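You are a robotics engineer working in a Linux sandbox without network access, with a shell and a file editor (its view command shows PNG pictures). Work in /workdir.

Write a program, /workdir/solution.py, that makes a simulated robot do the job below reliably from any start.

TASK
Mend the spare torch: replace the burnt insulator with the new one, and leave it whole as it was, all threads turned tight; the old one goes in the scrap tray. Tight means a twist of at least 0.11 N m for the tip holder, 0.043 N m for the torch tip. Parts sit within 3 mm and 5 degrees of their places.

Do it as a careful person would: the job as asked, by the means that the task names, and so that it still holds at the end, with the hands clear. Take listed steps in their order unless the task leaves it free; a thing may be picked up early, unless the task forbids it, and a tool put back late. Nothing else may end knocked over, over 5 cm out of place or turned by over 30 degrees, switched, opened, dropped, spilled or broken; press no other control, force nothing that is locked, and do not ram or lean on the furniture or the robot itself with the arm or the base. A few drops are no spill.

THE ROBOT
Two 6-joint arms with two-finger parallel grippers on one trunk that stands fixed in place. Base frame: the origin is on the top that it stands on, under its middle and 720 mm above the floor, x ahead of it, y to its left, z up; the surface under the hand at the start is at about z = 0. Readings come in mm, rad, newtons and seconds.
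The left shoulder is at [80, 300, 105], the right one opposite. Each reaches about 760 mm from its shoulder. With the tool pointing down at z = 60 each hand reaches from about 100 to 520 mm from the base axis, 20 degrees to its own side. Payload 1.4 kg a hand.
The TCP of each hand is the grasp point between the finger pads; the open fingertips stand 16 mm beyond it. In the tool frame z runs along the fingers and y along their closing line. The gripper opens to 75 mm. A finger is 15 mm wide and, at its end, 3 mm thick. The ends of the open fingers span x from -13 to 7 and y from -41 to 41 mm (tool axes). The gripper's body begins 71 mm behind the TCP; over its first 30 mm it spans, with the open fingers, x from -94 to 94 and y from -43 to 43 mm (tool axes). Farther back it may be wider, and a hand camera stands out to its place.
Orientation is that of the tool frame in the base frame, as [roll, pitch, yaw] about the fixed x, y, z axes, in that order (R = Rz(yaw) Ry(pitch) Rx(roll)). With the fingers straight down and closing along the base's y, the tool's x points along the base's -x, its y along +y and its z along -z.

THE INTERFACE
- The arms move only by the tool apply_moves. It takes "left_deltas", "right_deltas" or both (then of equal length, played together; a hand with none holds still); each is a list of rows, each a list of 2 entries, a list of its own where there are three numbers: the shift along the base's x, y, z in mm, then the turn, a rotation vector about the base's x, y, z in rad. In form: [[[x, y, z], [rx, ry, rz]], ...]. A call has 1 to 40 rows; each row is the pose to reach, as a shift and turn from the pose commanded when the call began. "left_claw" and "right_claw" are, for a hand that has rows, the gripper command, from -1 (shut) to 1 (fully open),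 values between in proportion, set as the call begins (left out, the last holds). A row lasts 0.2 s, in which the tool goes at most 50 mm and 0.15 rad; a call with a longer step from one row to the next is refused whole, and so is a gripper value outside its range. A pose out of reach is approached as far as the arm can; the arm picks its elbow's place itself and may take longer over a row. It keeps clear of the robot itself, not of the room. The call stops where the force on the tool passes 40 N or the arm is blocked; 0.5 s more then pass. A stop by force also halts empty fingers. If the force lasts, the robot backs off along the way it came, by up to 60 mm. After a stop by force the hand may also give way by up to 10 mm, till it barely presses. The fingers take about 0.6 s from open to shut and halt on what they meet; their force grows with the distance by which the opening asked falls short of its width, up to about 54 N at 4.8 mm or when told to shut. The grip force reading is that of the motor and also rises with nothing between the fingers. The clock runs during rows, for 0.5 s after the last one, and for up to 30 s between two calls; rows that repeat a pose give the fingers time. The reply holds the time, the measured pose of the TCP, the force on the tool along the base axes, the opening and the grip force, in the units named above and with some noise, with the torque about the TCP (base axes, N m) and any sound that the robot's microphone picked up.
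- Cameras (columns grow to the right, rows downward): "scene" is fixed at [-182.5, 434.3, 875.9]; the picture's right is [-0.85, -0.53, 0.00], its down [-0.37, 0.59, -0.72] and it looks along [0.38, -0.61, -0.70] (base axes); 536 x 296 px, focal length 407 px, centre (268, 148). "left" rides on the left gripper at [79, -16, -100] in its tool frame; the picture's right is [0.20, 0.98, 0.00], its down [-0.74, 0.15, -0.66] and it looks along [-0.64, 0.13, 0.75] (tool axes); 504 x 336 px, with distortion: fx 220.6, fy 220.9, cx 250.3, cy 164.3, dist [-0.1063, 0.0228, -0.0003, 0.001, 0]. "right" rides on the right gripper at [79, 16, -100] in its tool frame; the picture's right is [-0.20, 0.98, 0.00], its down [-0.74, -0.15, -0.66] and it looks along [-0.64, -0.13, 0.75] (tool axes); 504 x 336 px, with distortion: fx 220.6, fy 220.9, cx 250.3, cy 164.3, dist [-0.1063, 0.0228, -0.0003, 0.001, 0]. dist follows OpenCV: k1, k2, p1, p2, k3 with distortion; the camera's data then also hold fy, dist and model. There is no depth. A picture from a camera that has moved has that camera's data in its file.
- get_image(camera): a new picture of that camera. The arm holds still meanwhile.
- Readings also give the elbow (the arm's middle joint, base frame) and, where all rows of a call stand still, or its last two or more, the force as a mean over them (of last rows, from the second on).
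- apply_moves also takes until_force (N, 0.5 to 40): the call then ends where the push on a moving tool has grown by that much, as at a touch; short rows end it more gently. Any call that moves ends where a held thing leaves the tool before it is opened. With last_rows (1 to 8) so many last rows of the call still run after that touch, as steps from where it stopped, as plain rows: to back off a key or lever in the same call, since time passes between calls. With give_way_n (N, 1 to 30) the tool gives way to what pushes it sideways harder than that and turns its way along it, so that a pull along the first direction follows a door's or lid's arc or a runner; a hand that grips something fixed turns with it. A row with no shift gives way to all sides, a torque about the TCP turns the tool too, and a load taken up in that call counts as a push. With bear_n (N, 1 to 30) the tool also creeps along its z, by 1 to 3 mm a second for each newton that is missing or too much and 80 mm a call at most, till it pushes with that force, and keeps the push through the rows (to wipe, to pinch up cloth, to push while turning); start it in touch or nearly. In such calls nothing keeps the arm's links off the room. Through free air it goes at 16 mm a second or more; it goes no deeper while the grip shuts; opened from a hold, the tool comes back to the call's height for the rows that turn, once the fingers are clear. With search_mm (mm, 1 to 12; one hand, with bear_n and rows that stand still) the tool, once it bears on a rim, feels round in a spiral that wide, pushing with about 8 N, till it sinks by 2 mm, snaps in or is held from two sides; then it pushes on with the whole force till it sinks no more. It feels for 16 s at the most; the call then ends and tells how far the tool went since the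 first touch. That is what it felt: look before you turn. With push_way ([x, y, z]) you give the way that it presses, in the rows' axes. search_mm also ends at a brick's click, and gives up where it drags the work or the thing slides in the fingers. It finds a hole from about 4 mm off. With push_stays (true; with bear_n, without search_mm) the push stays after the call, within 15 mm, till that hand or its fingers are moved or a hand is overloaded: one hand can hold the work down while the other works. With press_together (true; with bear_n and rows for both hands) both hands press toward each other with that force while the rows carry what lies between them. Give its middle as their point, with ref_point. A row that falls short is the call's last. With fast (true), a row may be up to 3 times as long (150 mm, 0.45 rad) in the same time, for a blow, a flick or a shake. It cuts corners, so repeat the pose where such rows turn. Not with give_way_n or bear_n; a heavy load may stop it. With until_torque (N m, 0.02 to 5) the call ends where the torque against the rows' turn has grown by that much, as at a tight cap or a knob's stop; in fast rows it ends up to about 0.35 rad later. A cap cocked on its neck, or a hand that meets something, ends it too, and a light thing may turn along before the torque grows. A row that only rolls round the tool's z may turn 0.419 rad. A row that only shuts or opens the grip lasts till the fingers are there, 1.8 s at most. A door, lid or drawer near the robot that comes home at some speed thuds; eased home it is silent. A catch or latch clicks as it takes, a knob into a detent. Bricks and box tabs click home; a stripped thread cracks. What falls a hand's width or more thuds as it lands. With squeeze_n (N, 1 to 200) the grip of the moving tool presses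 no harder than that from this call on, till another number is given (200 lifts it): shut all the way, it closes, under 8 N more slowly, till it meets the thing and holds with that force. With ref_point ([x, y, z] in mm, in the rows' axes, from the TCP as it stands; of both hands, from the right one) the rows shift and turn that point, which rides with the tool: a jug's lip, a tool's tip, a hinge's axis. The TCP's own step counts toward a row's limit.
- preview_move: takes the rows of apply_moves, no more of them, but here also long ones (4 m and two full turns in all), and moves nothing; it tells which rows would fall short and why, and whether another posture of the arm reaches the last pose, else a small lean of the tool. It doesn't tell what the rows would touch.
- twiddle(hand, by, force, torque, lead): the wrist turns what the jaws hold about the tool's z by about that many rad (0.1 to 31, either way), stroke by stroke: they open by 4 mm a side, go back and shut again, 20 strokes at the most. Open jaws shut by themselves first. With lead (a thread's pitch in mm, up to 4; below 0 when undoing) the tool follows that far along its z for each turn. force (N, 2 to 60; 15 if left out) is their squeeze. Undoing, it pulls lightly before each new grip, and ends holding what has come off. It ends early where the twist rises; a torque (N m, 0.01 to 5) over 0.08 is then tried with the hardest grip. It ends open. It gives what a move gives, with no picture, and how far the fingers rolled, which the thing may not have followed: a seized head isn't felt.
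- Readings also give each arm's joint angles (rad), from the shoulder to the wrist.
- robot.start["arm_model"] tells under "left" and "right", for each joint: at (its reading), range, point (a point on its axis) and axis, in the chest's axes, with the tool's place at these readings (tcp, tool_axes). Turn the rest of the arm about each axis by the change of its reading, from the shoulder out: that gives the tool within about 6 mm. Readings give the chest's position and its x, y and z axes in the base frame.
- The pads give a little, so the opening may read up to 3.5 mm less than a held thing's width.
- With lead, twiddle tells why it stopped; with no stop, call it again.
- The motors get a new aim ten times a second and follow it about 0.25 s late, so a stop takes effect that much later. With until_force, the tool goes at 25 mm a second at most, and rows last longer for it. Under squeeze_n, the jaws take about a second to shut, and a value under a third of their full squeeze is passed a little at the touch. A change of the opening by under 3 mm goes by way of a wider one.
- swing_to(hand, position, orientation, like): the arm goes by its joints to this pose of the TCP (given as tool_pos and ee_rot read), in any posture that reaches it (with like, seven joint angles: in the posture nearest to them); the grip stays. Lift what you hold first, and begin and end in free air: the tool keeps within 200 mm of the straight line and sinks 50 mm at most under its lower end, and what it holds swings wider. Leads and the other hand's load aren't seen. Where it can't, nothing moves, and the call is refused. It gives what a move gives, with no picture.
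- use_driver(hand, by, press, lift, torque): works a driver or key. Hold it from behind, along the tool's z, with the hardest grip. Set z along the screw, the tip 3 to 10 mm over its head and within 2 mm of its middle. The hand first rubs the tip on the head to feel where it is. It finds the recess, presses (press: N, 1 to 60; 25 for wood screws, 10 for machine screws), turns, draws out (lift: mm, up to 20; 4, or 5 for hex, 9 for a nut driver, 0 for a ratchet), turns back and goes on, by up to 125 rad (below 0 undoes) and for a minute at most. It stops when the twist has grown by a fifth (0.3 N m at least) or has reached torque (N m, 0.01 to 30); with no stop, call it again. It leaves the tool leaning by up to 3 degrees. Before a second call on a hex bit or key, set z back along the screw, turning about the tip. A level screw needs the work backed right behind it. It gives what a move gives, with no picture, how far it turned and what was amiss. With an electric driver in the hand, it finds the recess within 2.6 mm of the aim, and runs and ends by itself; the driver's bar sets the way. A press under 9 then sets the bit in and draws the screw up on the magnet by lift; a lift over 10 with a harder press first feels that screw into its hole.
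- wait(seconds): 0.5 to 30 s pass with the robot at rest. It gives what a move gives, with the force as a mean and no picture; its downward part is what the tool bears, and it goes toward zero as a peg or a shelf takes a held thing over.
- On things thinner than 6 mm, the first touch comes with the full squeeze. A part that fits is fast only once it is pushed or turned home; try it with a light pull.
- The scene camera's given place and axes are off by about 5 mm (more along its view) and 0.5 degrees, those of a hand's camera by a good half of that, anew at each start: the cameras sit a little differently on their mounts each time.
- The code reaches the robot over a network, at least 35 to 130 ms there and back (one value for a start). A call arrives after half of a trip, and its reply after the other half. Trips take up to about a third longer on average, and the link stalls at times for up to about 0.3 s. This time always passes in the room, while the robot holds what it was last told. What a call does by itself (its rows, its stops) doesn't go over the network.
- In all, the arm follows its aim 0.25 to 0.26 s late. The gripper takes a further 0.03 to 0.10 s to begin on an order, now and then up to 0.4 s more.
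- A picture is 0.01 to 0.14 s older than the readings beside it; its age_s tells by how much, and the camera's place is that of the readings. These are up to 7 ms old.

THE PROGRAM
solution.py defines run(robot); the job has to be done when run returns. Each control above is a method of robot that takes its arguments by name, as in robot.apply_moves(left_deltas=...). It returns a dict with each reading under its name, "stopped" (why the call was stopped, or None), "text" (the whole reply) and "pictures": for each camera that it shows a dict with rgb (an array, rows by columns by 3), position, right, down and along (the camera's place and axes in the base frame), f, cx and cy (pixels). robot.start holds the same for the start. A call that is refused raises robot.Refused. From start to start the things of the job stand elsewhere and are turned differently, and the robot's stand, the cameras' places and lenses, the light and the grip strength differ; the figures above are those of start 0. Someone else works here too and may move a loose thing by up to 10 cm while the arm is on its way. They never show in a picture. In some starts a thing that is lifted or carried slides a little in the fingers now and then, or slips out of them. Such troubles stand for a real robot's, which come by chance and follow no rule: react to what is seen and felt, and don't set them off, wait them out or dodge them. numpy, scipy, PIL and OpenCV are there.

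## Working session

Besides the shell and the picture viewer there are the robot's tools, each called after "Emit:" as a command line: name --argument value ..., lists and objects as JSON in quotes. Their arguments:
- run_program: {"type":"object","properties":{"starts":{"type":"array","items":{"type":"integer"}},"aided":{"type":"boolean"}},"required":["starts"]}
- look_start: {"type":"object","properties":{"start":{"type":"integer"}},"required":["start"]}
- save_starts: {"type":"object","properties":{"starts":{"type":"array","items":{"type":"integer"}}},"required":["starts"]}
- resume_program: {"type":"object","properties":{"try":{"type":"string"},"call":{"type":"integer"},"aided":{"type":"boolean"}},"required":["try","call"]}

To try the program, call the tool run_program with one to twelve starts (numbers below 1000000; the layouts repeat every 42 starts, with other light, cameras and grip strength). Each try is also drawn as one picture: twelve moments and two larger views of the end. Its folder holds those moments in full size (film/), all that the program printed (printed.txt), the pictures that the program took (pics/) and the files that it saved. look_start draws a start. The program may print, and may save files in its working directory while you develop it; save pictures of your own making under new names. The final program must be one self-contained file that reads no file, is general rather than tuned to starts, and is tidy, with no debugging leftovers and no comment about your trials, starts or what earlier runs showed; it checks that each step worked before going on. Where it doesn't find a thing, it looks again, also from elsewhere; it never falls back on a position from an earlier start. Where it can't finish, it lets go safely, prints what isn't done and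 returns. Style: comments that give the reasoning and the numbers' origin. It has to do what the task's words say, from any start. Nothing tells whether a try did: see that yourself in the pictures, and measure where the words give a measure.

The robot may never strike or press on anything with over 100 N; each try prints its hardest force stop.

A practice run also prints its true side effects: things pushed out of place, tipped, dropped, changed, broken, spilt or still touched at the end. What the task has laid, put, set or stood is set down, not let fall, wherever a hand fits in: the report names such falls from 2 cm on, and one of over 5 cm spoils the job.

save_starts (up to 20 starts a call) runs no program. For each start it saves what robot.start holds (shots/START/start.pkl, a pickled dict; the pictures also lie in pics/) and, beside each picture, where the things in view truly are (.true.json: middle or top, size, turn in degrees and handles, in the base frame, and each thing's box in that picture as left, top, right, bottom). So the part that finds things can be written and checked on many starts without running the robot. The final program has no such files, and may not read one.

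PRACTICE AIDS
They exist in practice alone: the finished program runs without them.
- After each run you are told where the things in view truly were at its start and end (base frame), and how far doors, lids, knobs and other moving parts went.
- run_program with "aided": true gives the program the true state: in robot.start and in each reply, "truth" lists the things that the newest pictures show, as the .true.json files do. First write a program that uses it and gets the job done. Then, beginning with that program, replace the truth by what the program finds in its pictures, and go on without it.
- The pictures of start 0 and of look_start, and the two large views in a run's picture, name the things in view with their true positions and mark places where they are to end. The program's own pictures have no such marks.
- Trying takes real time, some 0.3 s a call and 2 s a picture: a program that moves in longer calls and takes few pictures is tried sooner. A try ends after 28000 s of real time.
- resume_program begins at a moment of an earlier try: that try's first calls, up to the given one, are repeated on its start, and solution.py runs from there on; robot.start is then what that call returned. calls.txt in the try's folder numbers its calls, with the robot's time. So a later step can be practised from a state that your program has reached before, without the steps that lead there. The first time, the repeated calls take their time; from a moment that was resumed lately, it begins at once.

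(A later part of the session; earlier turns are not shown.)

```bash
cd /workdir && cat src/a_head.py src/b_things.py src/c_view.py
```

```text
"""Mend the spare torch: swap its burnt insulator for the new one and put it together again.

From the stem up the torch is: insulator, gas diffuser, tip holder (the tip rides in it) and
nozzle.  The parts come off in turn and stand on the bench, the burnt insulator goes in the scrap
tray, and they go back on in reverse order.

The arm's readings are off by millimetres and degrees, so all fine work is guided by the hand
camera: outlines of known shapes are fitted to the picture's edges.  The torch's base plate is the
landmark that tells where the hand truly is.  The last millimetre is found by feel.

Lengths are in mm, angles in rad, forces in N.  A pose is a 4 x 4 matrix.
"""
from collections import namedtuple
from contextlib import suppress
from itertools import chain, islice, product

import cv2
import numpy as np
from numpy.linalg import inv, norm
from scipy.ndimage import map_coordinates, maximum_filter1d
from scipy.spatial.transform import Rotation


class Trouble(Exception):
    """A step did not work."""


# ------------------------------------------------------------------------------------- geometry

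UP = np.array([0.0, 0.0, 1.0])


def turn(vector):
    return Rotation.from_rotvec(vector).as_matrix()


def pose(position=(0, 0, 0), rotation=np.eye(3)):
    matrix = np.eye(4)
    matrix[:3, :3], matrix[:3, 3] = rotation, position
    return matrix


def spin(angle):
    """A turn about the z axis, as a pose."""
    return pose(rotation=turn(angle * UP))


def carry(frame, points):
    return points @ frame[:3, :3].T + frame[:3, 3]


def gap(start, end):
    """Shift and rotation vector, in the outer axes, that take one pose to the other."""
    rotation = Rotation.from_matrix(end[:3, :3] @ start[:3, :3].T)
    return np.r_[end[:3, 3] - start[:3, 3], rotation.as_rotvec()]


def nudged(start, step):
    return pose(start[:3, 3] + step[:3], turn(step[3:]) @ start[:3, :3])


def raised(start, height):
    return pose(height * UP) @ start


def pointing_down(yaw, lean=0.0):
    """Tool axes with the fingers down, leaning away from the camera's side."""
    return turn(yaw * UP) @ turn([0, -lean, 0]) @ np.diag([-1.0, 1.0, -1.0])


def yaw_of(tool):
    return np.arctan2(-tool[0, 1], tool[1, 1])


def wrapped(angle):
    return (angle + np.pi) % (2 * np.pi) - np.pi


def grid(step, x, y=0, z=0):
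    """Offsets on a grid that reaches so far to both sides along each axis."""
    axes = [step * np.arange(-int(half / step), int(half / step) + 1) for half in (x, y, z)]
    return np.stack(np.meshgrid(*axes), -1).reshape(-1, 3).astype(float)


def lathe(*profile, sides=40):
    """Corners of a turned body, from (radius, height) pairs."""
    angles = np.arange(sides) * 2 * np.pi / sides
    return np.vstack([np.c_[r * np.cos(angles), r * np.sin(angles), np.full(sides, z)]
                      for r, z in profile])


def box(half_x, half_y, bottom, top):
    return np.array([[i * half_x, j * half_y, z]
                     for z in (bottom, top) for i in (-1, 1) for j in (-1, 1)], float)


# --------------------------------------------------------------------------------------- things
# A shape is a list of convex pieces, (corners, key); later pieces hide earlier ones.  The key is
# a weighting of red, green and blue that rises from the piece to what lies round it.  All sizes
# were measured in pictures from the hand cameras.

GREEN = (-0.65, 0, 1)         # blind to shadows on the blue bench
YELLOW = (-0.7, 0, 0.7)       # serves for grey as well
RED = (-0.7, 0.7, 0)
BRIGHT = (0, 0, -1)
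WHITE = (-1, 0, 0.4)
DARK = (0.3, 0.4, 0.3)
FINGER = (-0.5, 0, 1)
ANY_EDGE = (0, 0, 0)          # metal mirrors its surroundings, so any step in colour counts
NO_EDGE = None                # the piece only hides others

PLATE = box(40.16, 60.17, 2.44, 6.19)
BOLTS = [lathe((6.15, 8.93)) + [28 * i, 48 * j, 0] for i in (-1, 1) for j in (-1, 1)]
CLAMP = box(25, 32, 6, 26)
COLLAR = lathe((16.5, 20), (16.5, 36), (14.5, 50))
TORCH_BASE = ([(PLATE, GREEN)] + [(bolt, BRIGHT) for bolt in BOLTS]
              + [(CLAMP, NO_EDGE), (COLLAR, NO_EDGE)])
STEM = lathe((10.8, 50), (10.8, 62), (6.8, 91), (3.9, 100))
STEM_TOP = 100.0
TRAY = [(box(55, 45, 0, 28), YELLOW)]
TRAY_FLOOR = 4.0
TRUNK = ((50, 44), (36, 100), (22, 400))        # radius and height of its steps
TRUNK_FOOT = [(lathe((50, 0), (50, 44)), YELLOW), (lathe((40, 44), (36, 100)), NO_EDGE)]
ARM_FOOT, IDLE_ARM = (62, 160), (100, 400)      # the robot keeps a hand out of these cylinders
PITCH = 1.25                                    # of the tip holder's thread
THREAD_START = 96.0                             # height of the holder's foot before it bites


class Part:
    """A turned part of the torch.  Its frame has the origin in the middle of its foot.

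    seat: height of the foot on the torch.  rims: heights of the edges on which it can catch when
    put on, each with the tilt that it has room for there.  pinch: height over the foot at which the
    finger pads take it; pinch_lying: the same for when it has fallen over.
    """

    def __init__(self, name, shape, seat, rims, pinch, pinch_lying, width, squeeze):
        self.name, self.shape, self.seat, self.rims = name, shape, seat, rims
        self.pinch, self.pinch_lying, self.width, self.squeeze = pinch, pinch_lying, width, squeeze
        self.corners = np.vstack([corners for corners, _ in shape])
        self.height = self.corners[:, 2].max()
        self.radius = norm(self.corners[:, :2], axis=1).max()
        self.place = None       # pose on the bench or the torch; None while held or lost


def ring(height, key):
    """The outside, and the rims of the bore at both ends."""
    return [(lathe((10.5, 0), (10.5, height)), key),
            (lathe((7.1, 0)), ANY_EDGE), (lathe((7.1, height)), ANY_EDGE)]


def torch_parts():
    """The parts from the top down, and the new insulator.

    The fingertips end 6 mm beyond the pinch, so they stay 3.5 mm or more clear of what is below.
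    The nozzle is taken low, since it has to rise 90 mm and the arm reaches only so high; 8 mm
    lower, its top would meet the palm.
    """
    nozzle = [(lathe((14.45, 0), (14.45, 67.2), (10.27, 88)), ANY_EDGE), (lathe((10.27, 88)), DARK)]
    holder = [(lathe((9.2, 0), (9.2, 22)), ANY_EDGE),
              (lathe((4.83, 22), (4.83, 39.9), (2.87, 46)), ANY_EDGE)]
    insulator = dict(seat=62, rims={91: 0.18}, pinch=9.5, pinch_lying=6, width=21, squeeze=25)
    return (Part('nozzle', nozzle, seat=50, rims={114: 0.16, 92: 0.1}, pinch=22, pinch_lying=50,
                 width=29, squeeze=45),
            Part('tip holder', holder, seat=92, rims={100: 0.18}, pinch=11, pinch_lying=16,
                 width=18.5, squeeze=45),
            Part('gas diffuser', ring(18, WHITE), **dict(insulator, seat=74, pinch=11, pinch_lying=9)),
            Part('burnt insulator', ring(12, ANY_EDGE), **insulator),
            Part('new insulator', ring(12, RED), **insulator))


def torch_tip():
    """The tip is never taken out of its holder, only tried for tightness."""
    return Part('torch tip', [(lathe((4.83, 0), (2.87, 24)), ANY_EDGE)], seat=114, rims={},
                pinch=10, pinch_lying=None, width=9.7, squeeze=30)


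PINCH_POINT = np.array([0.0, 0.0, 10.0])        # in the tool frame, 6 mm short of the fingertips
FULLY_OPEN = 75.0
WRIST = np.array([-44.0, 0.0, -135.0])          # where the forearm joins the hand
HEEL = np.array([94.0, 0.0, -85.0])             # the corner of the camera that meets the bench first


def finger_piece(side, opening, *sections):
    """Part of a finger, from cross-sections (z, least x, greatest x, thickness) in tool axes."""
    return np.array([[x, side * (opening / 2 + 0.25 + y), z]
                     for z, *xs, thickness in sections for x in xs for y in (0, thickness)])


def gripper_shape(opening):
    tips = [finger_piece(side, opening, (16, -4.85, 6, 2.73), (-20, -37.4, 7.48, 8.12))
            for side in (-1, 1)]
    roots = [finger_piece(side, opening, (-7, -28, 9, 9), (-50, -90, 12, 47), (-66, -90, 12, 47))
             for side in (-1, 1)]
    rail = box(53, 60, -85, -65) - [41, 0, 0]
    return [(tip, FINGER) for tip in tips] + [(piece, NO_EDGE) for piece in roots + [rail]]


def gripper_points(opening, mount):
    """Points on the underside of a hand whose camera has this pose, 8 mm or so apart."""
    def patch(x0, x1, y0, y1, z):
        return [(x, y, z) for x in np.linspace(x0, x1, int((x1 - x0) / 8) + 2)
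                for y in np.linspace(y0, y1, int((y1 - y0) / 8) + 2)]

    half, finger = opening / 2, []
    for z in np.linspace(16, -45, 10):
        back, front, thickness = (np.interp(-z, [-16, 20, 45], values)
                                  for values in ([-5, -37, -90], [6, 8, 12], [3, 8, 47]))
        finger += patch(back, front, half, half + thickness, z)
    body = patch(-94, 12, -half - 47, half + 47, -55)
    camera = carry(mount, grid(12, 12, 12, 12) - 10 * UP)
    stalk = np.linspace([0, 0, -100], mount[:3, 3], 10)
    wrist = lathe(*((65, z) for z in range(0, -100, -15))) + WRIST
    return np.vstack([finger, np.multiply(finger, [1, -1, 1]), body, camera, stalk, wrist])


# --------------------------------------------------------------------------------------- seeing

Fit = namedtuple('Fit', 'pose share count')     # share of the outline's points that met an edge
NO_FIT = Fit(None, 0.0, 0)


class View:
    """A picture from a hand camera, undistorted and colour-balanced on the blue bench top."""

    SIZE = (600, 400)                           # room for the picture once it is undistorted
    MIDDLE = np.array([300.0, 200.0])
    BENCH_COLOUR = np.array([95.0, 112.0, 130.0])

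    def __init__(self, picture, tool, mount, opening):
        self.tool, self.mount, self.opening, self.focus = tool, mount, opening, picture['f']
        self.drawn = []  #DEV
        self.anchored = False       # whether the torch's plate has told where the camera truly is
        lens = np.array([[self.focus, 0, picture['cx']],
                         [0, picture.get('fy', self.focus), picture['cy']], [0, 0, 1]])
        ideal = np.array([[self.focus, 0, self.MIDDLE[0]], [0, self.focus, self.MIDDLE[1]],
                          [0, 0, 1]])
        maps = cv2.initUndistortRectifyMap(lens, np.array(picture.get('dist', np.zeros(5)), float),
                                           None, ideal, self.SIZE, cv2.CV_32FC1)
        rgb = np.asarray(picture['rgb'], np.float32)
        rgb *= (self.BENCH_COLOUR / self.bench_colour(rgb)).astype(np.float32)
        self.image = cv2.remap(cv2.GaussianBlur(rgb, (0, 0), 0.6), *maps, cv2.INTER_CUBIC)
        self.valid = cv2.erode(cv2.remap(np.ones(rgb.shape[:2], np.uint8), *maps,
                                         cv2.INTER_NEAREST), np.ones((7, 7), np.uint8)) > 0
        red, green, blue = np.moveaxis(cv2.GaussianBlur(self.image, (0, 0), 0.8), 2, 0)
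        # The bench has blue = 1.37 red, in light and in shade; grey things have about 1.
        self.bench = (blue > 1.17 * red) & (blue > 1.05 * green) & (blue > 55)
        self.colours = {GREEN: (green > 1.2 * blue) & (green > red) & (green > 30),
                        YELLOW: (green > 1.8 * blue) & (green > 0.65 * red) & (red > 90),
                        RED: (red > 1.6 * green) & (red > 1.4 * blue) & (red > 70)}

    @staticmethod
    def bench_colour(rgb):
        """The bench is the bluest large thing in sight."""
        pixels = rgb[::4, ::4].reshape(-1, 3)
        pixels = pixels[pixels[:, 2] > 60]
        blueness = pixels[:, 2] / (pixels[:, 0] + 1)
        return np.median(pixels[blueness > 0.93 * np.percentile(blueness, 85)], 0)

    @property
    def camera(self):
        return self.tool @ self.mount

    def project(self, points):
        seen = carry(inv(self.camera), points)
        return self.MIDDLE + self.focus * seen[..., :2] / np.maximum(seen[..., 2:], 5)

    def on_level(self, pixels, height):
        """Where the rays through these pixels meet a level plane; nan if they never do."""
        rays = np.c_[(pixels - self.MIDDLE) / self.focus, np.ones(len(pixels))]
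        rays, origin = rays @ self.camera[:3, :3].T, self.camera[:3, 3]
        drop = np.where(rays[:, 2] < -0.1, rays[:, 2], np.nan)
        return origin + rays * ((height - origin[2]) / drop)[:, None]

    def sample(self, image, pixels):
        columns = np.clip(np.rint(pixels[..., 0]), 0, self.SIZE[0] - 1).astype(int)
        rows = np.clip(np.rint(pixels[..., 1]), 0, self.SIZE[1] - 1).astype(int)
        return image[rows, columns]

    def fingers(self, back_to=-np.inf):
        """The pieces of the gripper, as far back from the camera as to a plane of the tool's x."""
        return [carry(self.tool, np.maximum(corners, [back_to, -np.inf, -np.inf]))
                for corners, _ in gripper_shape(self.opening)]

    def open_sight(self, hidden):
        """Mask of the pixels that none of these convex bodies covers."""
        covered = np.zeros(self.valid.shape, np.uint8)
        for corners in hidden:
            hull = cv2.convexHull(np.rint(self.project(corners)).astype(np.int32))
            cv2.fillConvexPoly(covered, hull, 1)
        return self.valid & (cv2.dilate(covered, np.ones((3, 3), np.uint8)) == 0)

    def outline(self, shape, place):
        """Points along the shape's outline, with their outward normals in the picture and keys."""
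        hulls, found, eye = [], [], carry(inv(place), self.camera[:3, 3])
        # A flat piece shows from one side only: from below if it is at the foot, else from above.
        shape = [(corners, key) for corners, key in shape if np.ptp(corners[:, 2])
                 or (eye[2] > corners[0, 2]) == (corners[0, 2] > 0)]
        for corners, _ in shape:
            corners = carry(place, corners)
            pixels = self.project(corners)
            order = cv2.convexHull(pixels.astype(np.float32), returnPoints=False)[:, 0]
            sides = np.roll(pixels[order], -1, 0) - pixels[order]
            lengths = norm(sides, axis=1) + 1e-9
            hulls.append((corners[order], pixels[order], lengths,
                          sides[:, ::-1] * [1, -1] / lengths[:, None]))
        for index, ((_, key), (corners, _, lengths, normals)) in enumerate(zip(shape, hulls)):
            if key is NO_EDGE:
                continue
            ends = np.cumsum(lengths)
            along = np.arange(0, ends[-1] - 1e-6, max(1.5, ends[-1] / 400))
            side = np.searchsorted(ends, along, 'right')
            back = ((ends[side] - along) / lengths[side])[:, None]
            points = corners[side] * back + corners[(side + 1) % len(corners)] * (1 - back)
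            pixels, free = self.project(points), np.ones(len(points), bool)
            for _, rim, _, outward in hulls[index + 1:]:
                free &= (pixels @ outward.T - (rim * outward).sum(1)).max(1) > 1.5
            found.append((points[free], normals[side][free], np.tile(key, (free.sum(), 1))))
        return [np.vstack(column) for column in zip(*found)]

    @staticmethod
    def contrast(change, keys):
        """How much a change of colour, from inside to outside, is like the edge looked for."""
        unkeyed = np.hypot(0.5 * change.mean(-1), change[..., 2] - change[..., 0])
        return np.where(keys.any(-1), (change * keys).sum(-1), unkeyed)

    def search(self, shape, places, offsets, hidden):
        """Of these poses, each shifted by each offset, the one whose outline meets most edges."""
        sight, best = self.open_sight(hidden), (-np.inf, None)
        for place in places:
            points, normals, keys = (values[::2] for values in self.outline(shape, place))
            pixels = self.project(points + offsets[:, None])
            change = (self.sample(self.image, pixels + 2 * normals)
                      - self.sample(self.image, pixels - 2 * normals))
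            edges = np.clip(self.contrast(change, keys), -25, 25) * self.sample(sight, pixels)
            scores = edges.mean(1)
            if scores.max() > best[0]:
                best = scores.max(), pose(offsets[scores.argmax()]) @ place
        return best[1]

    def edges(self, pixels, normals, keys, reach):
        """Distance along each normal to the best edge within reach, and a weight for it."""
        steps = np.arange(-reach - 1.5, reach + 1.51, 0.5)
        x, y = np.moveaxis(pixels[:, None] + normals[:, None] * steps[:, None], 2, 0)
        profile = np.stack([map_coordinates(self.image[..., c], [y, x], order=1)
                            for c in range(3)], -1)
        slope, steps = self.contrast(profile[:, 4:] - profile[:, :-4], keys[:, None]), steps[2:-2]
        before, here, after = slope[:, :-2], slope[:, 1:-1], slope[:, 2:]
        peaks = np.where((here >= before) & (here > after) & (here > 6), here, 0)
        best = (np.sqrt(peaks) * np.exp(-0.5 * (steps[1:-1] / reach) ** 2)).argmax(1)
        before, here, after, peaks = (values[np.arange(len(best)), best]
                                      for values in (before, here, after, peaks))
        vertex = 0.25 * (before - after) / np.minimum(before - 2 * here + after, -1e-6)
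        return steps[1:-1][best] + np.clip(vertex, -0.5, 0.5), np.minimum(peaks / 20, 1)

    def misses(self, shape, place, frame, sight, reach):
        """For the outline's points in sight: how they move with frame, their misses and weights."""
        points, normals, keys = self.outline(shape, place)
        visible = self.sample(sight, self.project(points))
        points, normals, keys = points[visible], normals[visible], keys[visible]
        to_camera = inv(self.camera)
        seen = carry(to_camera, points)
        pull = np.c_[normals, -(normals * seen[:, :2]).sum(1) / seen[:, 2]]
        pull = self.focus / seen[:, 2:] * pull @ (to_camera @ frame)[:3, :3]
        self.last = self.project(points)  #DEV
        return (np.c_[pull, np.cross(carry(inv(frame), points), pull)],
                *self.edges(self.project(points), normals, keys, reach))

    def fit(self, shape, place, frame, spread, hidden, reaches=(4, 3, 2, 1.5, 1.5), others=()):
        """Move a shape onto the picture's edges.

        It may shift along and turn about the axes of frame; spread holds the six standard
        deviations with which it is expected to.  reaches: how far (px) each round looks for edges.
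        others: more views to fit it to at the same time, each with what is hidden in it.
        """
        sights = [(view, view.open_sight(covers)) for view, covers in ((self, hidden), *others)]
        spread, state, fitted = np.array(spread, float), np.zeros(6), place
        for reach in reaches:
            slopes, miss, weights = map(np.concatenate, zip(*(
                view.misses(shape, fitted, frame, sight, reach) for view, sight in sights)))
            if len(miss) < 12:
                return Fit(place, 0.0, 0)
            slopes, step = slopes * spread, np.zeros(6)
            for _ in range(4):
                # Cauchy weights: edges that belong to something else count for little.
                robust = weights / (1 + ((miss - slopes @ step) / (0.3 * reach)) ** 2)
                weighted = slopes.T * robust / (0.5 * reach) ** 2
                step = np.linalg.solve(weighted @ slopes + np.eye(6), weighted @ miss - state)
            state += step
            shift, rotation = np.split(state * spread, 2)
            fitted = frame @ pose(shift, turn(rotation)) @ inv(frame) @ place
        met = (weights > 0.35) & (np.abs(miss - slopes @ step) < 0.9)
        self.drawn.append((self.last, met[:len(self.last)]))  #DEV
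        return Fit(fitted, met.mean(), len(met))

    def patches(self, mask, height, least, most):
        """Middles of the patches of a mask that cover so many mm2 of the plane at a height."""
        mask = cv2.morphologyEx(mask.astype(np.uint8), cv2.MORPH_CLOSE, np.ones((3, 3), np.uint8))
        found = []
        for contour in cv2.findContours(mask, cv2.RETR_EXTERNAL, cv2.CHAIN_APPROX_SIMPLE)[0]:
            rim = self.on_level(cv2.convexHull(contour)[:, 0].astype(float), height)
            if len(rim) > 2 and (norm(rim, axis=1) < 800).all():
                moments = cv2.moments(rim[:, :2].astype(np.float32))
                if least < moments['m00'] < most:
                    found.append(np.array([moments['m10'], moments['m01'], 0]) / moments['m00'])
        return found
```

```bash
cd /workdir && cat src/d_hand.py src/e_bench.py
```

```text
# --------------------------------------------------------------------------------------- moving

NEARBY = 300.0      # from within this distance the camera tells more than the arm's readings do


class Chain:
    """Kinematics of one arm, as its motors read it."""

    SCALE = np.array([1, 1, 1, 200, 200, 200.0])        # a turn counts like a 200 mm lever

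    def __init__(self, start, side):
        model, chest = start['arm_model'][side], np.array(start['chest position'])
        self.used = [i for i, axis in enumerate(model['axis']) if np.any(axis)]
        self.at = np.array(model['at'])[self.used]
        self.low, self.high = np.array(model['range'])[self.used].T
        self.points = np.array(model['point'])[self.used] + chest
        self.axes = np.array(model['axis'])[self.used]
        self.axes /= norm(self.axes, axis=1)[:, None]
        self.tool = pose(model['tcp'] + chest,
                         Rotation.from_matrix(np.transpose(model['tool_axes'])).as_matrix())

    def linkage(self, joints):
        """The tool's pose and its Jacobian."""
        link, points, axes = np.eye(4), [], []
        for rotation, point, axis in zip(turn(self.axes * (joints - self.at)[:, None]),
                                         self.points, self.axes):
            points.append(carry(link, point))
            axes.append(link[:3, :3] @ axis)
            link = link @ pose(point - rotation @ point, rotation)
        tool = link @ self.tool
        return tool, np.c_[np.cross(axes, tool[:3, 3] - points), axes].T

    def forward(self, joints):
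        return self.linkage(joints)[0]

    def inverse(self, target, joints):
        """Joint angles for a pose, found from these on; None if there are none."""
        for _ in range(25):
            tool, slopes = self.linkage(joints)
            error, slopes = gap(tool, target) * self.SCALE, slopes * self.SCALE[:, None]
            if np.abs(error).max() < 0.01:
                return joints
            step = np.linalg.solve(slopes.T @ slopes + np.eye(6), slopes.T @ error)
            joints = joints + step * min(1, 0.5 / np.abs(step).max())
        return None


class Hand:
    """One arm with its gripper and camera.  Its poses are true ones, as far as they are known."""

    # Expected errors of the readings: six joint offsets, then shift and turn of the arm's foot.
    # The foot's are wide, since the torch's first sighting defines the frame that is worked in.
    ERROR_SPREAD = np.array([.02, .015, .015, .04, .04, .06, 20, 20, 4, .012, .012, .06])
    PLAY = np.array([0.8, 0.8, 0.6, 0.004, 0.004, 0.004])       # what the gears' backlash adds
    STIFFNESS = np.array([80, 80, 80, 10, 10, 10.0])            # N m/rad; 0.7 N/mm at the tool

    def __init__(self, robot, side):
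        self.robot, self.side, self.chain = robot, side, Chain(robot.start, side)
        self.shoulder = self.chain.points[0] * [1, 1, 0]
        self.inward = -np.sign(self.shoulder[1])
        self.read(robot.start)
        self.command = self.joints.copy()
        self.friction = np.ones(6)      # as a multiple of the usual
        self.errors, self.remainder, self.sightings = np.zeros(12), np.zeros(6), {}
        self.nearest_sighting = np.inf
        picture = robot.start['pictures'][side]
        axes = Rotation.from_matrix(np.c_[picture['right'], picture['down'], picture['along']])
        self.mount = inv(self.chain.forward(self.joints)) @ pose(picture['position'],
                                                                 axes.as_matrix())
        self.part = None
        self.hold = self.first_hold = None      # the part's pose in the tool: now, and as gripped
        self.ajar = FULLY_OPEN                  # the opening last asked for
        self.awake = False

    def read(self, reply):
        def value(name):
            return np.array(reply[f'{self.side}_{name}'], float)

        # The tool's pose is given more finely than the joint angles, so they are refined from it.
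        tool = pose(value('tool_pos'), Rotation.from_euler('xyz', value('ee_rot')).as_matrix())
        rough = value('joint angles')[self.chain.used]
        fine = self.chain.inverse(tool, rough)
        self.joints = rough if fine is None else fine
        self.opening, self.reply = float(value('opening')), reply

    # Where the hand truly is.

    def foot(self):
        rotation = turn(self.errors[9:])
        return pose(self.errors[6:9] + self.shoulder - rotation @ self.shoulder, rotation)

    def pose_at(self, joints):
        return nudged(self.foot() @ self.chain.forward(joints + self.errors[:6]), self.remainder)

    @property
    def pose(self):
        return self.pose_at(self.joints)

    def sighted(self, true_pose, distance):
        """Learn from a pose that the camera measured: fit the arm's errors to all such poses.

        From farther than 230 mm, the camera's own error outgrows the arm's play.
        """
        spread = self.PLAY * max(distance / 230, 1) ** 2
        self.sightings[tuple(np.round(self.joints / 0.25))] = self.joints, true_pose, spread
        self.nearest_sighting = min(self.nearest_sighting, distance)
        self.remainder = np.zeros(6)
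        for _ in range(2):
            rows, misses = [np.diag(1 / self.ERROR_SPREAD)], [-self.errors / self.ERROR_SPREAD]
            foot = self.foot()
            for joints, seen, spread in self.sightings.values():
                tool, slopes = self.chain.linkage(joints + self.errors[:6])
                tool = foot @ tool
                by_foot = np.eye(6)
                by_foot[:3, 3:] = np.cross(np.eye(3), tool[:3, 3] - self.shoulder).T
                rows.append(np.c_[np.kron(np.eye(2), foot[:3, :3]) @ slopes, by_foot]
                            / spread[:, None])
                misses.append(gap(tool, seen) / spread)
            self.errors = self.errors + np.linalg.lstsq(np.vstack(rows), np.concatenate(misses),
                                                        rcond=None)[0]
        if distance < NEARBY:
            self.remainder = gap(self.pose, true_pose)

    def look(self):
        picture = self.robot.get_image(camera=self.side)['pictures'][self.side]
        return View(picture, self.pose, self.mount, self.opening)

    # What it can reach.

    def bearing(self, point):
        return np.arctan2(point[1] - self.shoulder[1], point[0] - self.shoulder[0])

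    def joints_for(self, target, margin=0.03):
        """Joint angles that put the tool at a pose, or None if that is out of reach."""
        target = inv(self.foot()) @ nudged(target, -self.remainder)
        bearing, outward = self.bearing(target[:3, 3]), (carry(target, WRIST) - self.shoulder)[:2]
        nearest = np.clip(-self.shoulder[:2] @ outward / (outward @ outward), 0, 1)
        if norm(self.shoulder[:2] + nearest * outward) < 75:    # the forearm would meet the trunk
            return None
        guess = np.array([self.inward * bearing, 0.4, 1.3, 1.2, np.pi / 2,     # the arms are mirrored
                          self.inward * wrapped(bearing - yaw_of(target))])
        joints = self.chain.inverse(target, guess)
        if joints is None:
            return None
        joints = joints - self.errors[:6]
        inside = (joints > self.chain.low + margin) & (joints < self.chain.high - margin)
        return joints if inside.all() else None

    def joints_near(self, target):
        """As joints_for, but the fingers may lean outward, which lets the arm reach higher."""
        outward = turn(self.bearing(target[:3, 3]) * UP)[:, 0]
        for lean in np.arange(0, 0.9, 0.04):
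            joints = self.joints_for(nudged(target, np.r_[0, 0, 0, lean * np.cross(outward, UP)]))
            if joints is not None:
                return joints
        raise Trouble(f'the {self.side} hand cannot reach {target[:3, 3].round()}')

    def may_go(self, target):
        """Close to the trunk, ask the robot: it keeps clear of itself, but goes by its readings.

        The way asked for swings in from ahead and on by 7 mm, for the corrections still to come.
        """
        joints, swing = self.joints_near(target), np.eye(6)[0]
        if norm(self.chain.forward(joints)[:2, 3]) > 95:
            return True
        path = [*np.linspace(self.command, joints - 0.4 * swing, 10), joints + 0.025 * swing]
        return 'fall short' not in self.robot.preview_move(**self.rows(path))['text']

    def line(self, start, end, stride=8.0):
        """Joint angles along a straight line, leaving out its start."""
        step = gap(start, end)
        count = int(max(norm(step[:3]) / stride, norm(step[3:]) / 0.08)) + 1
        return [self.joints_near(nudged(start, step * (i + 1) / count)) for i in range(count)]

    # Moves.

    def rows(self, commands):
        start = self.chain.forward(self.command)
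        steps = [gap(start, self.chain.forward(joints)) for joints in commands]
        return {f'{self.side}_deltas': [[step[:3].tolist(), step[3:].tolist()] for step in steps]}

    def send(self, commands, **options):
        """Command these joint angles in turn.  Returns why the robot stopped early, or None."""
        fine, last = [], self.command
        for joints in commands:
            step = gap(self.chain.forward(last), self.chain.forward(joints))
            count = int(max(norm(step[:3]) / 40, norm(step[3:]) / 0.13)) + 1    # a row's limits
            fine += [last + (joints - last) * (i + 1) / count for i in range(count)]
            last = joints
        for first in range(0, len(fine), 40):
            batch = fine[first:first + 40]
            try:
                self.read(self.robot.apply_moves(**self.rows(batch), **options))
            except self.robot.Refused as refusal:
                raise Trouble(f'a move was refused ({refusal})') from refusal
            short = 'out of reach' if 'out of reach' in self.reply['text'] else None
            if short or self.reply['stopped']:
                note('  STOPPED', extra(self.reply))  #DEV
                self.command = self.joints.copy()       # the robot has taken up where it stands
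                return short or self.reply['stopped']
            self.command = batch[-1]
        return None

    def lag(self, joints):
        """How far friction keeps each joint behind its command; the shoulder's grows with its load."""
        shoulder = max(0.014 + 0.015 * joints[1], 0.007)
        return self.friction * [0.0052, shoulder, 0.0155, 0.0117, 0.0095, 0.008]

    def follow(self, path, free=True, **options):
        """Take the joints along a path, commanding each one ahead by what its friction holds back.

        The wrist needs three rows of rest to arrive.  After a free move, where nothing but friction
        holds the joints back, the place they got to tells a little about it and about their sag.
        """
        commands, way, anchor = [], np.zeros(6), self.joints
        for joints in path:
            moved = np.abs(joints - anchor) > 0.0015
            way, anchor = np.where(moved, np.sign(joints - anchor), way), np.where(moved, joints,
                                                                                   anchor)
            commands.append(np.clip(joints + way * self.lag(joints), self.chain.low + 0.005,
                                    self.chain.high - 0.005))
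        stopped = self.send(commands + commands[-1:] * 3, **options)
        if stopped and not ('until_torque' in options and 'torque' in stopped):
            raise Trouble(f'the {self.side} hand was stopped ({stopped})')
        if free and not self.touches():
            short = np.clip(path[-1] - self.joints, -0.01, 0.01) * np.abs(way)
            self.command = self.command - 0.15 * short
            self.friction += 0.03 * way * short / self.lag(self.joints)
        return stopped

    def go(self, target, within=1.5, tries=3):
        """Go straight to a pose through free air, correcting until the readings say it is there."""
        for _ in range(tries):
            error = gap(self.pose, target)
            if norm(error[:3]) < within and norm(error[3:]) < 0.01 * within + 0.004:
                break
            self.follow(self.line(self.pose, target))
            print('      go', error.round(1)[:3], '->', (gap(self.pose, target) * [1, 1, 1, 57, 57, 57]).round(1), 'touch' * self.touches())  #DEV
            if self.touches():
                break

    def press(self, force):
        """Bear down so much harder.

        Each joint is commanded ahead by its own share of the load.  Just aiming deeper would tilt
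        the wrist, and with it the part.
        """
        ahead = -force * self.chain.linkage(self.joints)[1][2] / 1000 / self.STIFFNESS
        self.send([self.command + ahead * min(i / 6, 1) for i in range(1, 10)])

    def relax(self):
        """Command the pose that the arm has, so that it presses on nothing."""
        self.send([self.joints.copy()])

    def touches(self):
        """Whether the hand rests on something; in free air it reads 2 N at most."""
        return self.reply[f'{self.side}_contact_force'][2] > 3.5

    def grips(self, part):
        """Whether the fingers stand as wide as a part; the pads give by up to 3.5 mm."""
        return -4 < self.opening - part.width < 2

    def open_to(self, opening):
        self.ajar = opening
        self.send([self.command] * 2, **{f'{self.side}_claw': 2 * opening / FULLY_OPEN - 1})

    def shut(self, squeeze):
        self.send([self.command] * 5, squeeze_n=squeeze, **{f'{self.side}_claw': -1})


# ------------------------------------------------------------------------------------ the bench

class Bench:
    """What is known of the things on the bench and of the room between them."""

    CELL, CORNER, CELLS = 3.0, np.array([-120.0, -600.0]), (240, 380)
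    LEVELS = (8, 16, 24, 32, 42, 54, 68, 84, 100, 120, 140, 165, 190, 215)

    def __init__(self, parts, shoulders):
        self.parts, self.shoulders, self.torch, self.tray = parts, shoulders, None, None
        self.trunk = pose()     # till it is seen: the first sight of the torch may be 20 mm off
        self.grazing = False    # whether the hand may come right up to the trunk
        self.cells = self.CORNER + self.CELL * np.moveaxis(np.indices(self.CELLS), 0, 2)
        # Until seen, all is taken to be tall.  But nothing tall stands within 170 mm of a shoulder,
        # where the cameras do not see, and the leaflet leans back by 1 in 2.
        outward = np.min([self.distance(shoulder) for shoulder in shoulders], 0)
        self.heights = np.clip(30 + 2 * (outward - 170), 30, 400).astype(np.float32)

    def distance(self, point):
        return norm(self.cells - point[:2], axis=2)

    def seat(self, height):
        return pose(self.torch[:3, 3] + height * UP)

    def on_torch(self, place):
        return place is not None and norm(place[:2, 3] - self.torch[:2, 3]) < 5

    def loose(self):
        return [part for part in self.parts if part.place is not None and not self.on_torch(part.place)]

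    def bodies(self, but=None):
        """Corners of the stem and of the parts that stand or lie about."""
        return [carry(self.torch, STEM)] + [carry(part.place, part.corners) for part in self.parts
                                            if part.place is not None and part is not but]

    def beside_torch(self, point):
        """Whether a part whose middle is here may rest on the torch's clamp."""
        return norm(point[:2] - self.torch[:2, 3]) < 70

    def sunk(self, part, place):
        """Whether a part would stick in the clamp, which is 40 by 60 mm without its screws."""
        axis = carry(inv(self.torch) @ place, np.linspace(0, part.height, 10)[:, None] * UP)
        return (np.abs(axis) < [20, 30, CLAMP[-1, 2] - 1]).all(1).any()

    def floor(self, point):
        """Height of the ground at a point."""
        for place, corners, height in ((self.torch, PLATE, PLATE[-1, 2]),
                                       (self.tray, TRAY[0][0], TRAY_FLOOR)):
            if place is not None and (np.abs(carry(inv(place), point)) < corners[-1])[:2].all():
                return height
        return 0.0

    def carve(self, view):
        """A ray that ends on bare bench shows that all it passes over is lower than the ray."""
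        bare = cv2.morphologyEx((view.bench & view.valid).astype(np.uint8), cv2.MORPH_OPEN,
                                np.ones((3, 3), np.uint8))
        lens = np.array([[view.focus, 0, view.MIDDLE[0]], [0, view.focus, view.MIDDLE[1]], [0, 0, 1]])
        to_camera = inv(view.camera)[:3]
        depth = self.cells @ to_camera[2, :2] + to_camera[2, 3]
        for level in self.LEVELS:
            plane = np.c_[to_camera[:, [1, 0]] * self.CELL, to_camera @ [*self.CORNER, level, 1]]
            passed = cv2.warpPerspective(bare, lens @ plane, self.CELLS[::-1],
                                         flags=cv2.WARP_INVERSE_MAP | cv2.INTER_NEAREST) > 0
            passed &= depth + level * to_camera[2, 2] > 20
            self.heights[passed] = np.minimum(self.heights[passed],
                                              level if level > self.LEVELS[0] else 0)

    def footprint(self, corners):
        cells = np.rint((corners[:, :2] - self.CORNER) / self.CELL).astype(np.int32)
        return cv2.fillConvexPoly(np.zeros(self.CELLS, np.uint8),
                                  cv2.convexHull(cells[:, ::-1].copy()), 1) > 0

    def forget(self, corners):
        """A known thing stands, or stood, here: the carved relief need not show it."""
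        outline = self.footprint(corners).astype(np.uint8)
        self.heights[cv2.dilate(outline, disc(12 / self.CELL)) > 0] = 0

    def was_bare(self, point):
        return self.heights.flat[self.distance(point).argmin()] < 20

    def block(self, point):
        """Something unknown stands here."""
        self.heights[self.distance(point) < 40] = 60

    def relief(self, hand, without=()):
        """Heights of all that is in a hand's way: the carved relief with the known things drawn in."""
        heights = self.heights.copy()
        for row, before in zip(heights[1:], heights):       # going ahead, the leaflet's slope again
            np.minimum(row, np.maximum(maximum_filter1d(before, 3) + 2 * self.CELL, 30), out=row)
        # The torch hides the bench close behind it from most places, but nothing tall is there.
        # The same goes for the robot's trunk.
        near = (self.distance(self.torch[:3, 3]) < 85) | (self.distance(self.trunk[:3, 3]) < 80)
        heights[near] = np.minimum(heights[near], 28)
        robot = [lathe((radius + (-3 if self.grazing else 6), top)) for radius, top in TRUNK]
        robot += [lathe(ARM_FOOT if shoulder is hand.shoulder else IDLE_ARM) + shoulder
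                  for shoulder in self.shoulders]
        things = [carry(self.trunk, corners) for corners in robot]
        # The plate is left out: a fingertip that lands on it is only 3 mm too high.
        things += [carry(self.torch, corners) for corners in (*BOLTS, CLAMP, COLLAR)]
        if 'stem' not in without:
            things += [carry(self.torch, lathe((radius, top))) for radius, top in
                       ((10.8, 62), (6.8, 91), (3.9, STEM_TOP))]
        things += [carry(part.place, part.corners) for part in self.parts
                   if part.place is not None and part not in without]
        if self.tray is not None:
            heights[self.footprint(carry(self.tray, TRAY[0][0]))] = 28
            heights[self.footprint(carry(self.tray, box(48, 38, 0, 0)))] = 0
        for corners in things:
            inside = self.footprint(corners)
            heights[inside] = np.maximum(heights[inside], corners[:, 2].max())
        return heights


def disc(radius):
    size = 2 * int(round(radius)) + 1
    return cv2.getStructuringElement(cv2.MORPH_ELLIPSE, (size, size))


class Room:
    """Tells how far a cloud of points stays from a relief."""

    MARGINS = (3, 6, 9, 15)

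    def __init__(self, relief):
        self.grown = [cv2.dilate(np.where(relief > 0, relief + margin, -np.inf).astype(np.float32),
                                 disc(margin / Bench.CELL)) for margin in self.MARGINS]

    def clearance(self, points):
        cells = np.rint((points[:, :2] - Bench.CORNER) / Bench.CELL).astype(int)
        rows, columns = np.clip(cells, 0, np.subtract(Bench.CELLS, 1)).T
        kept = 0
        for margin, heights in zip(self.MARGINS, self.grown):
            if (points[:, 2] < heights[rows, columns]).any():
                break
            kept = margin
        return kept

    def shows(self, point, eye):
        """Whether nothing tall stands between a point and a camera."""
        sight = np.linspace(point, eye, 50)
        return self.clearance(sight[sight[:, 2] > 35]) > 0
```

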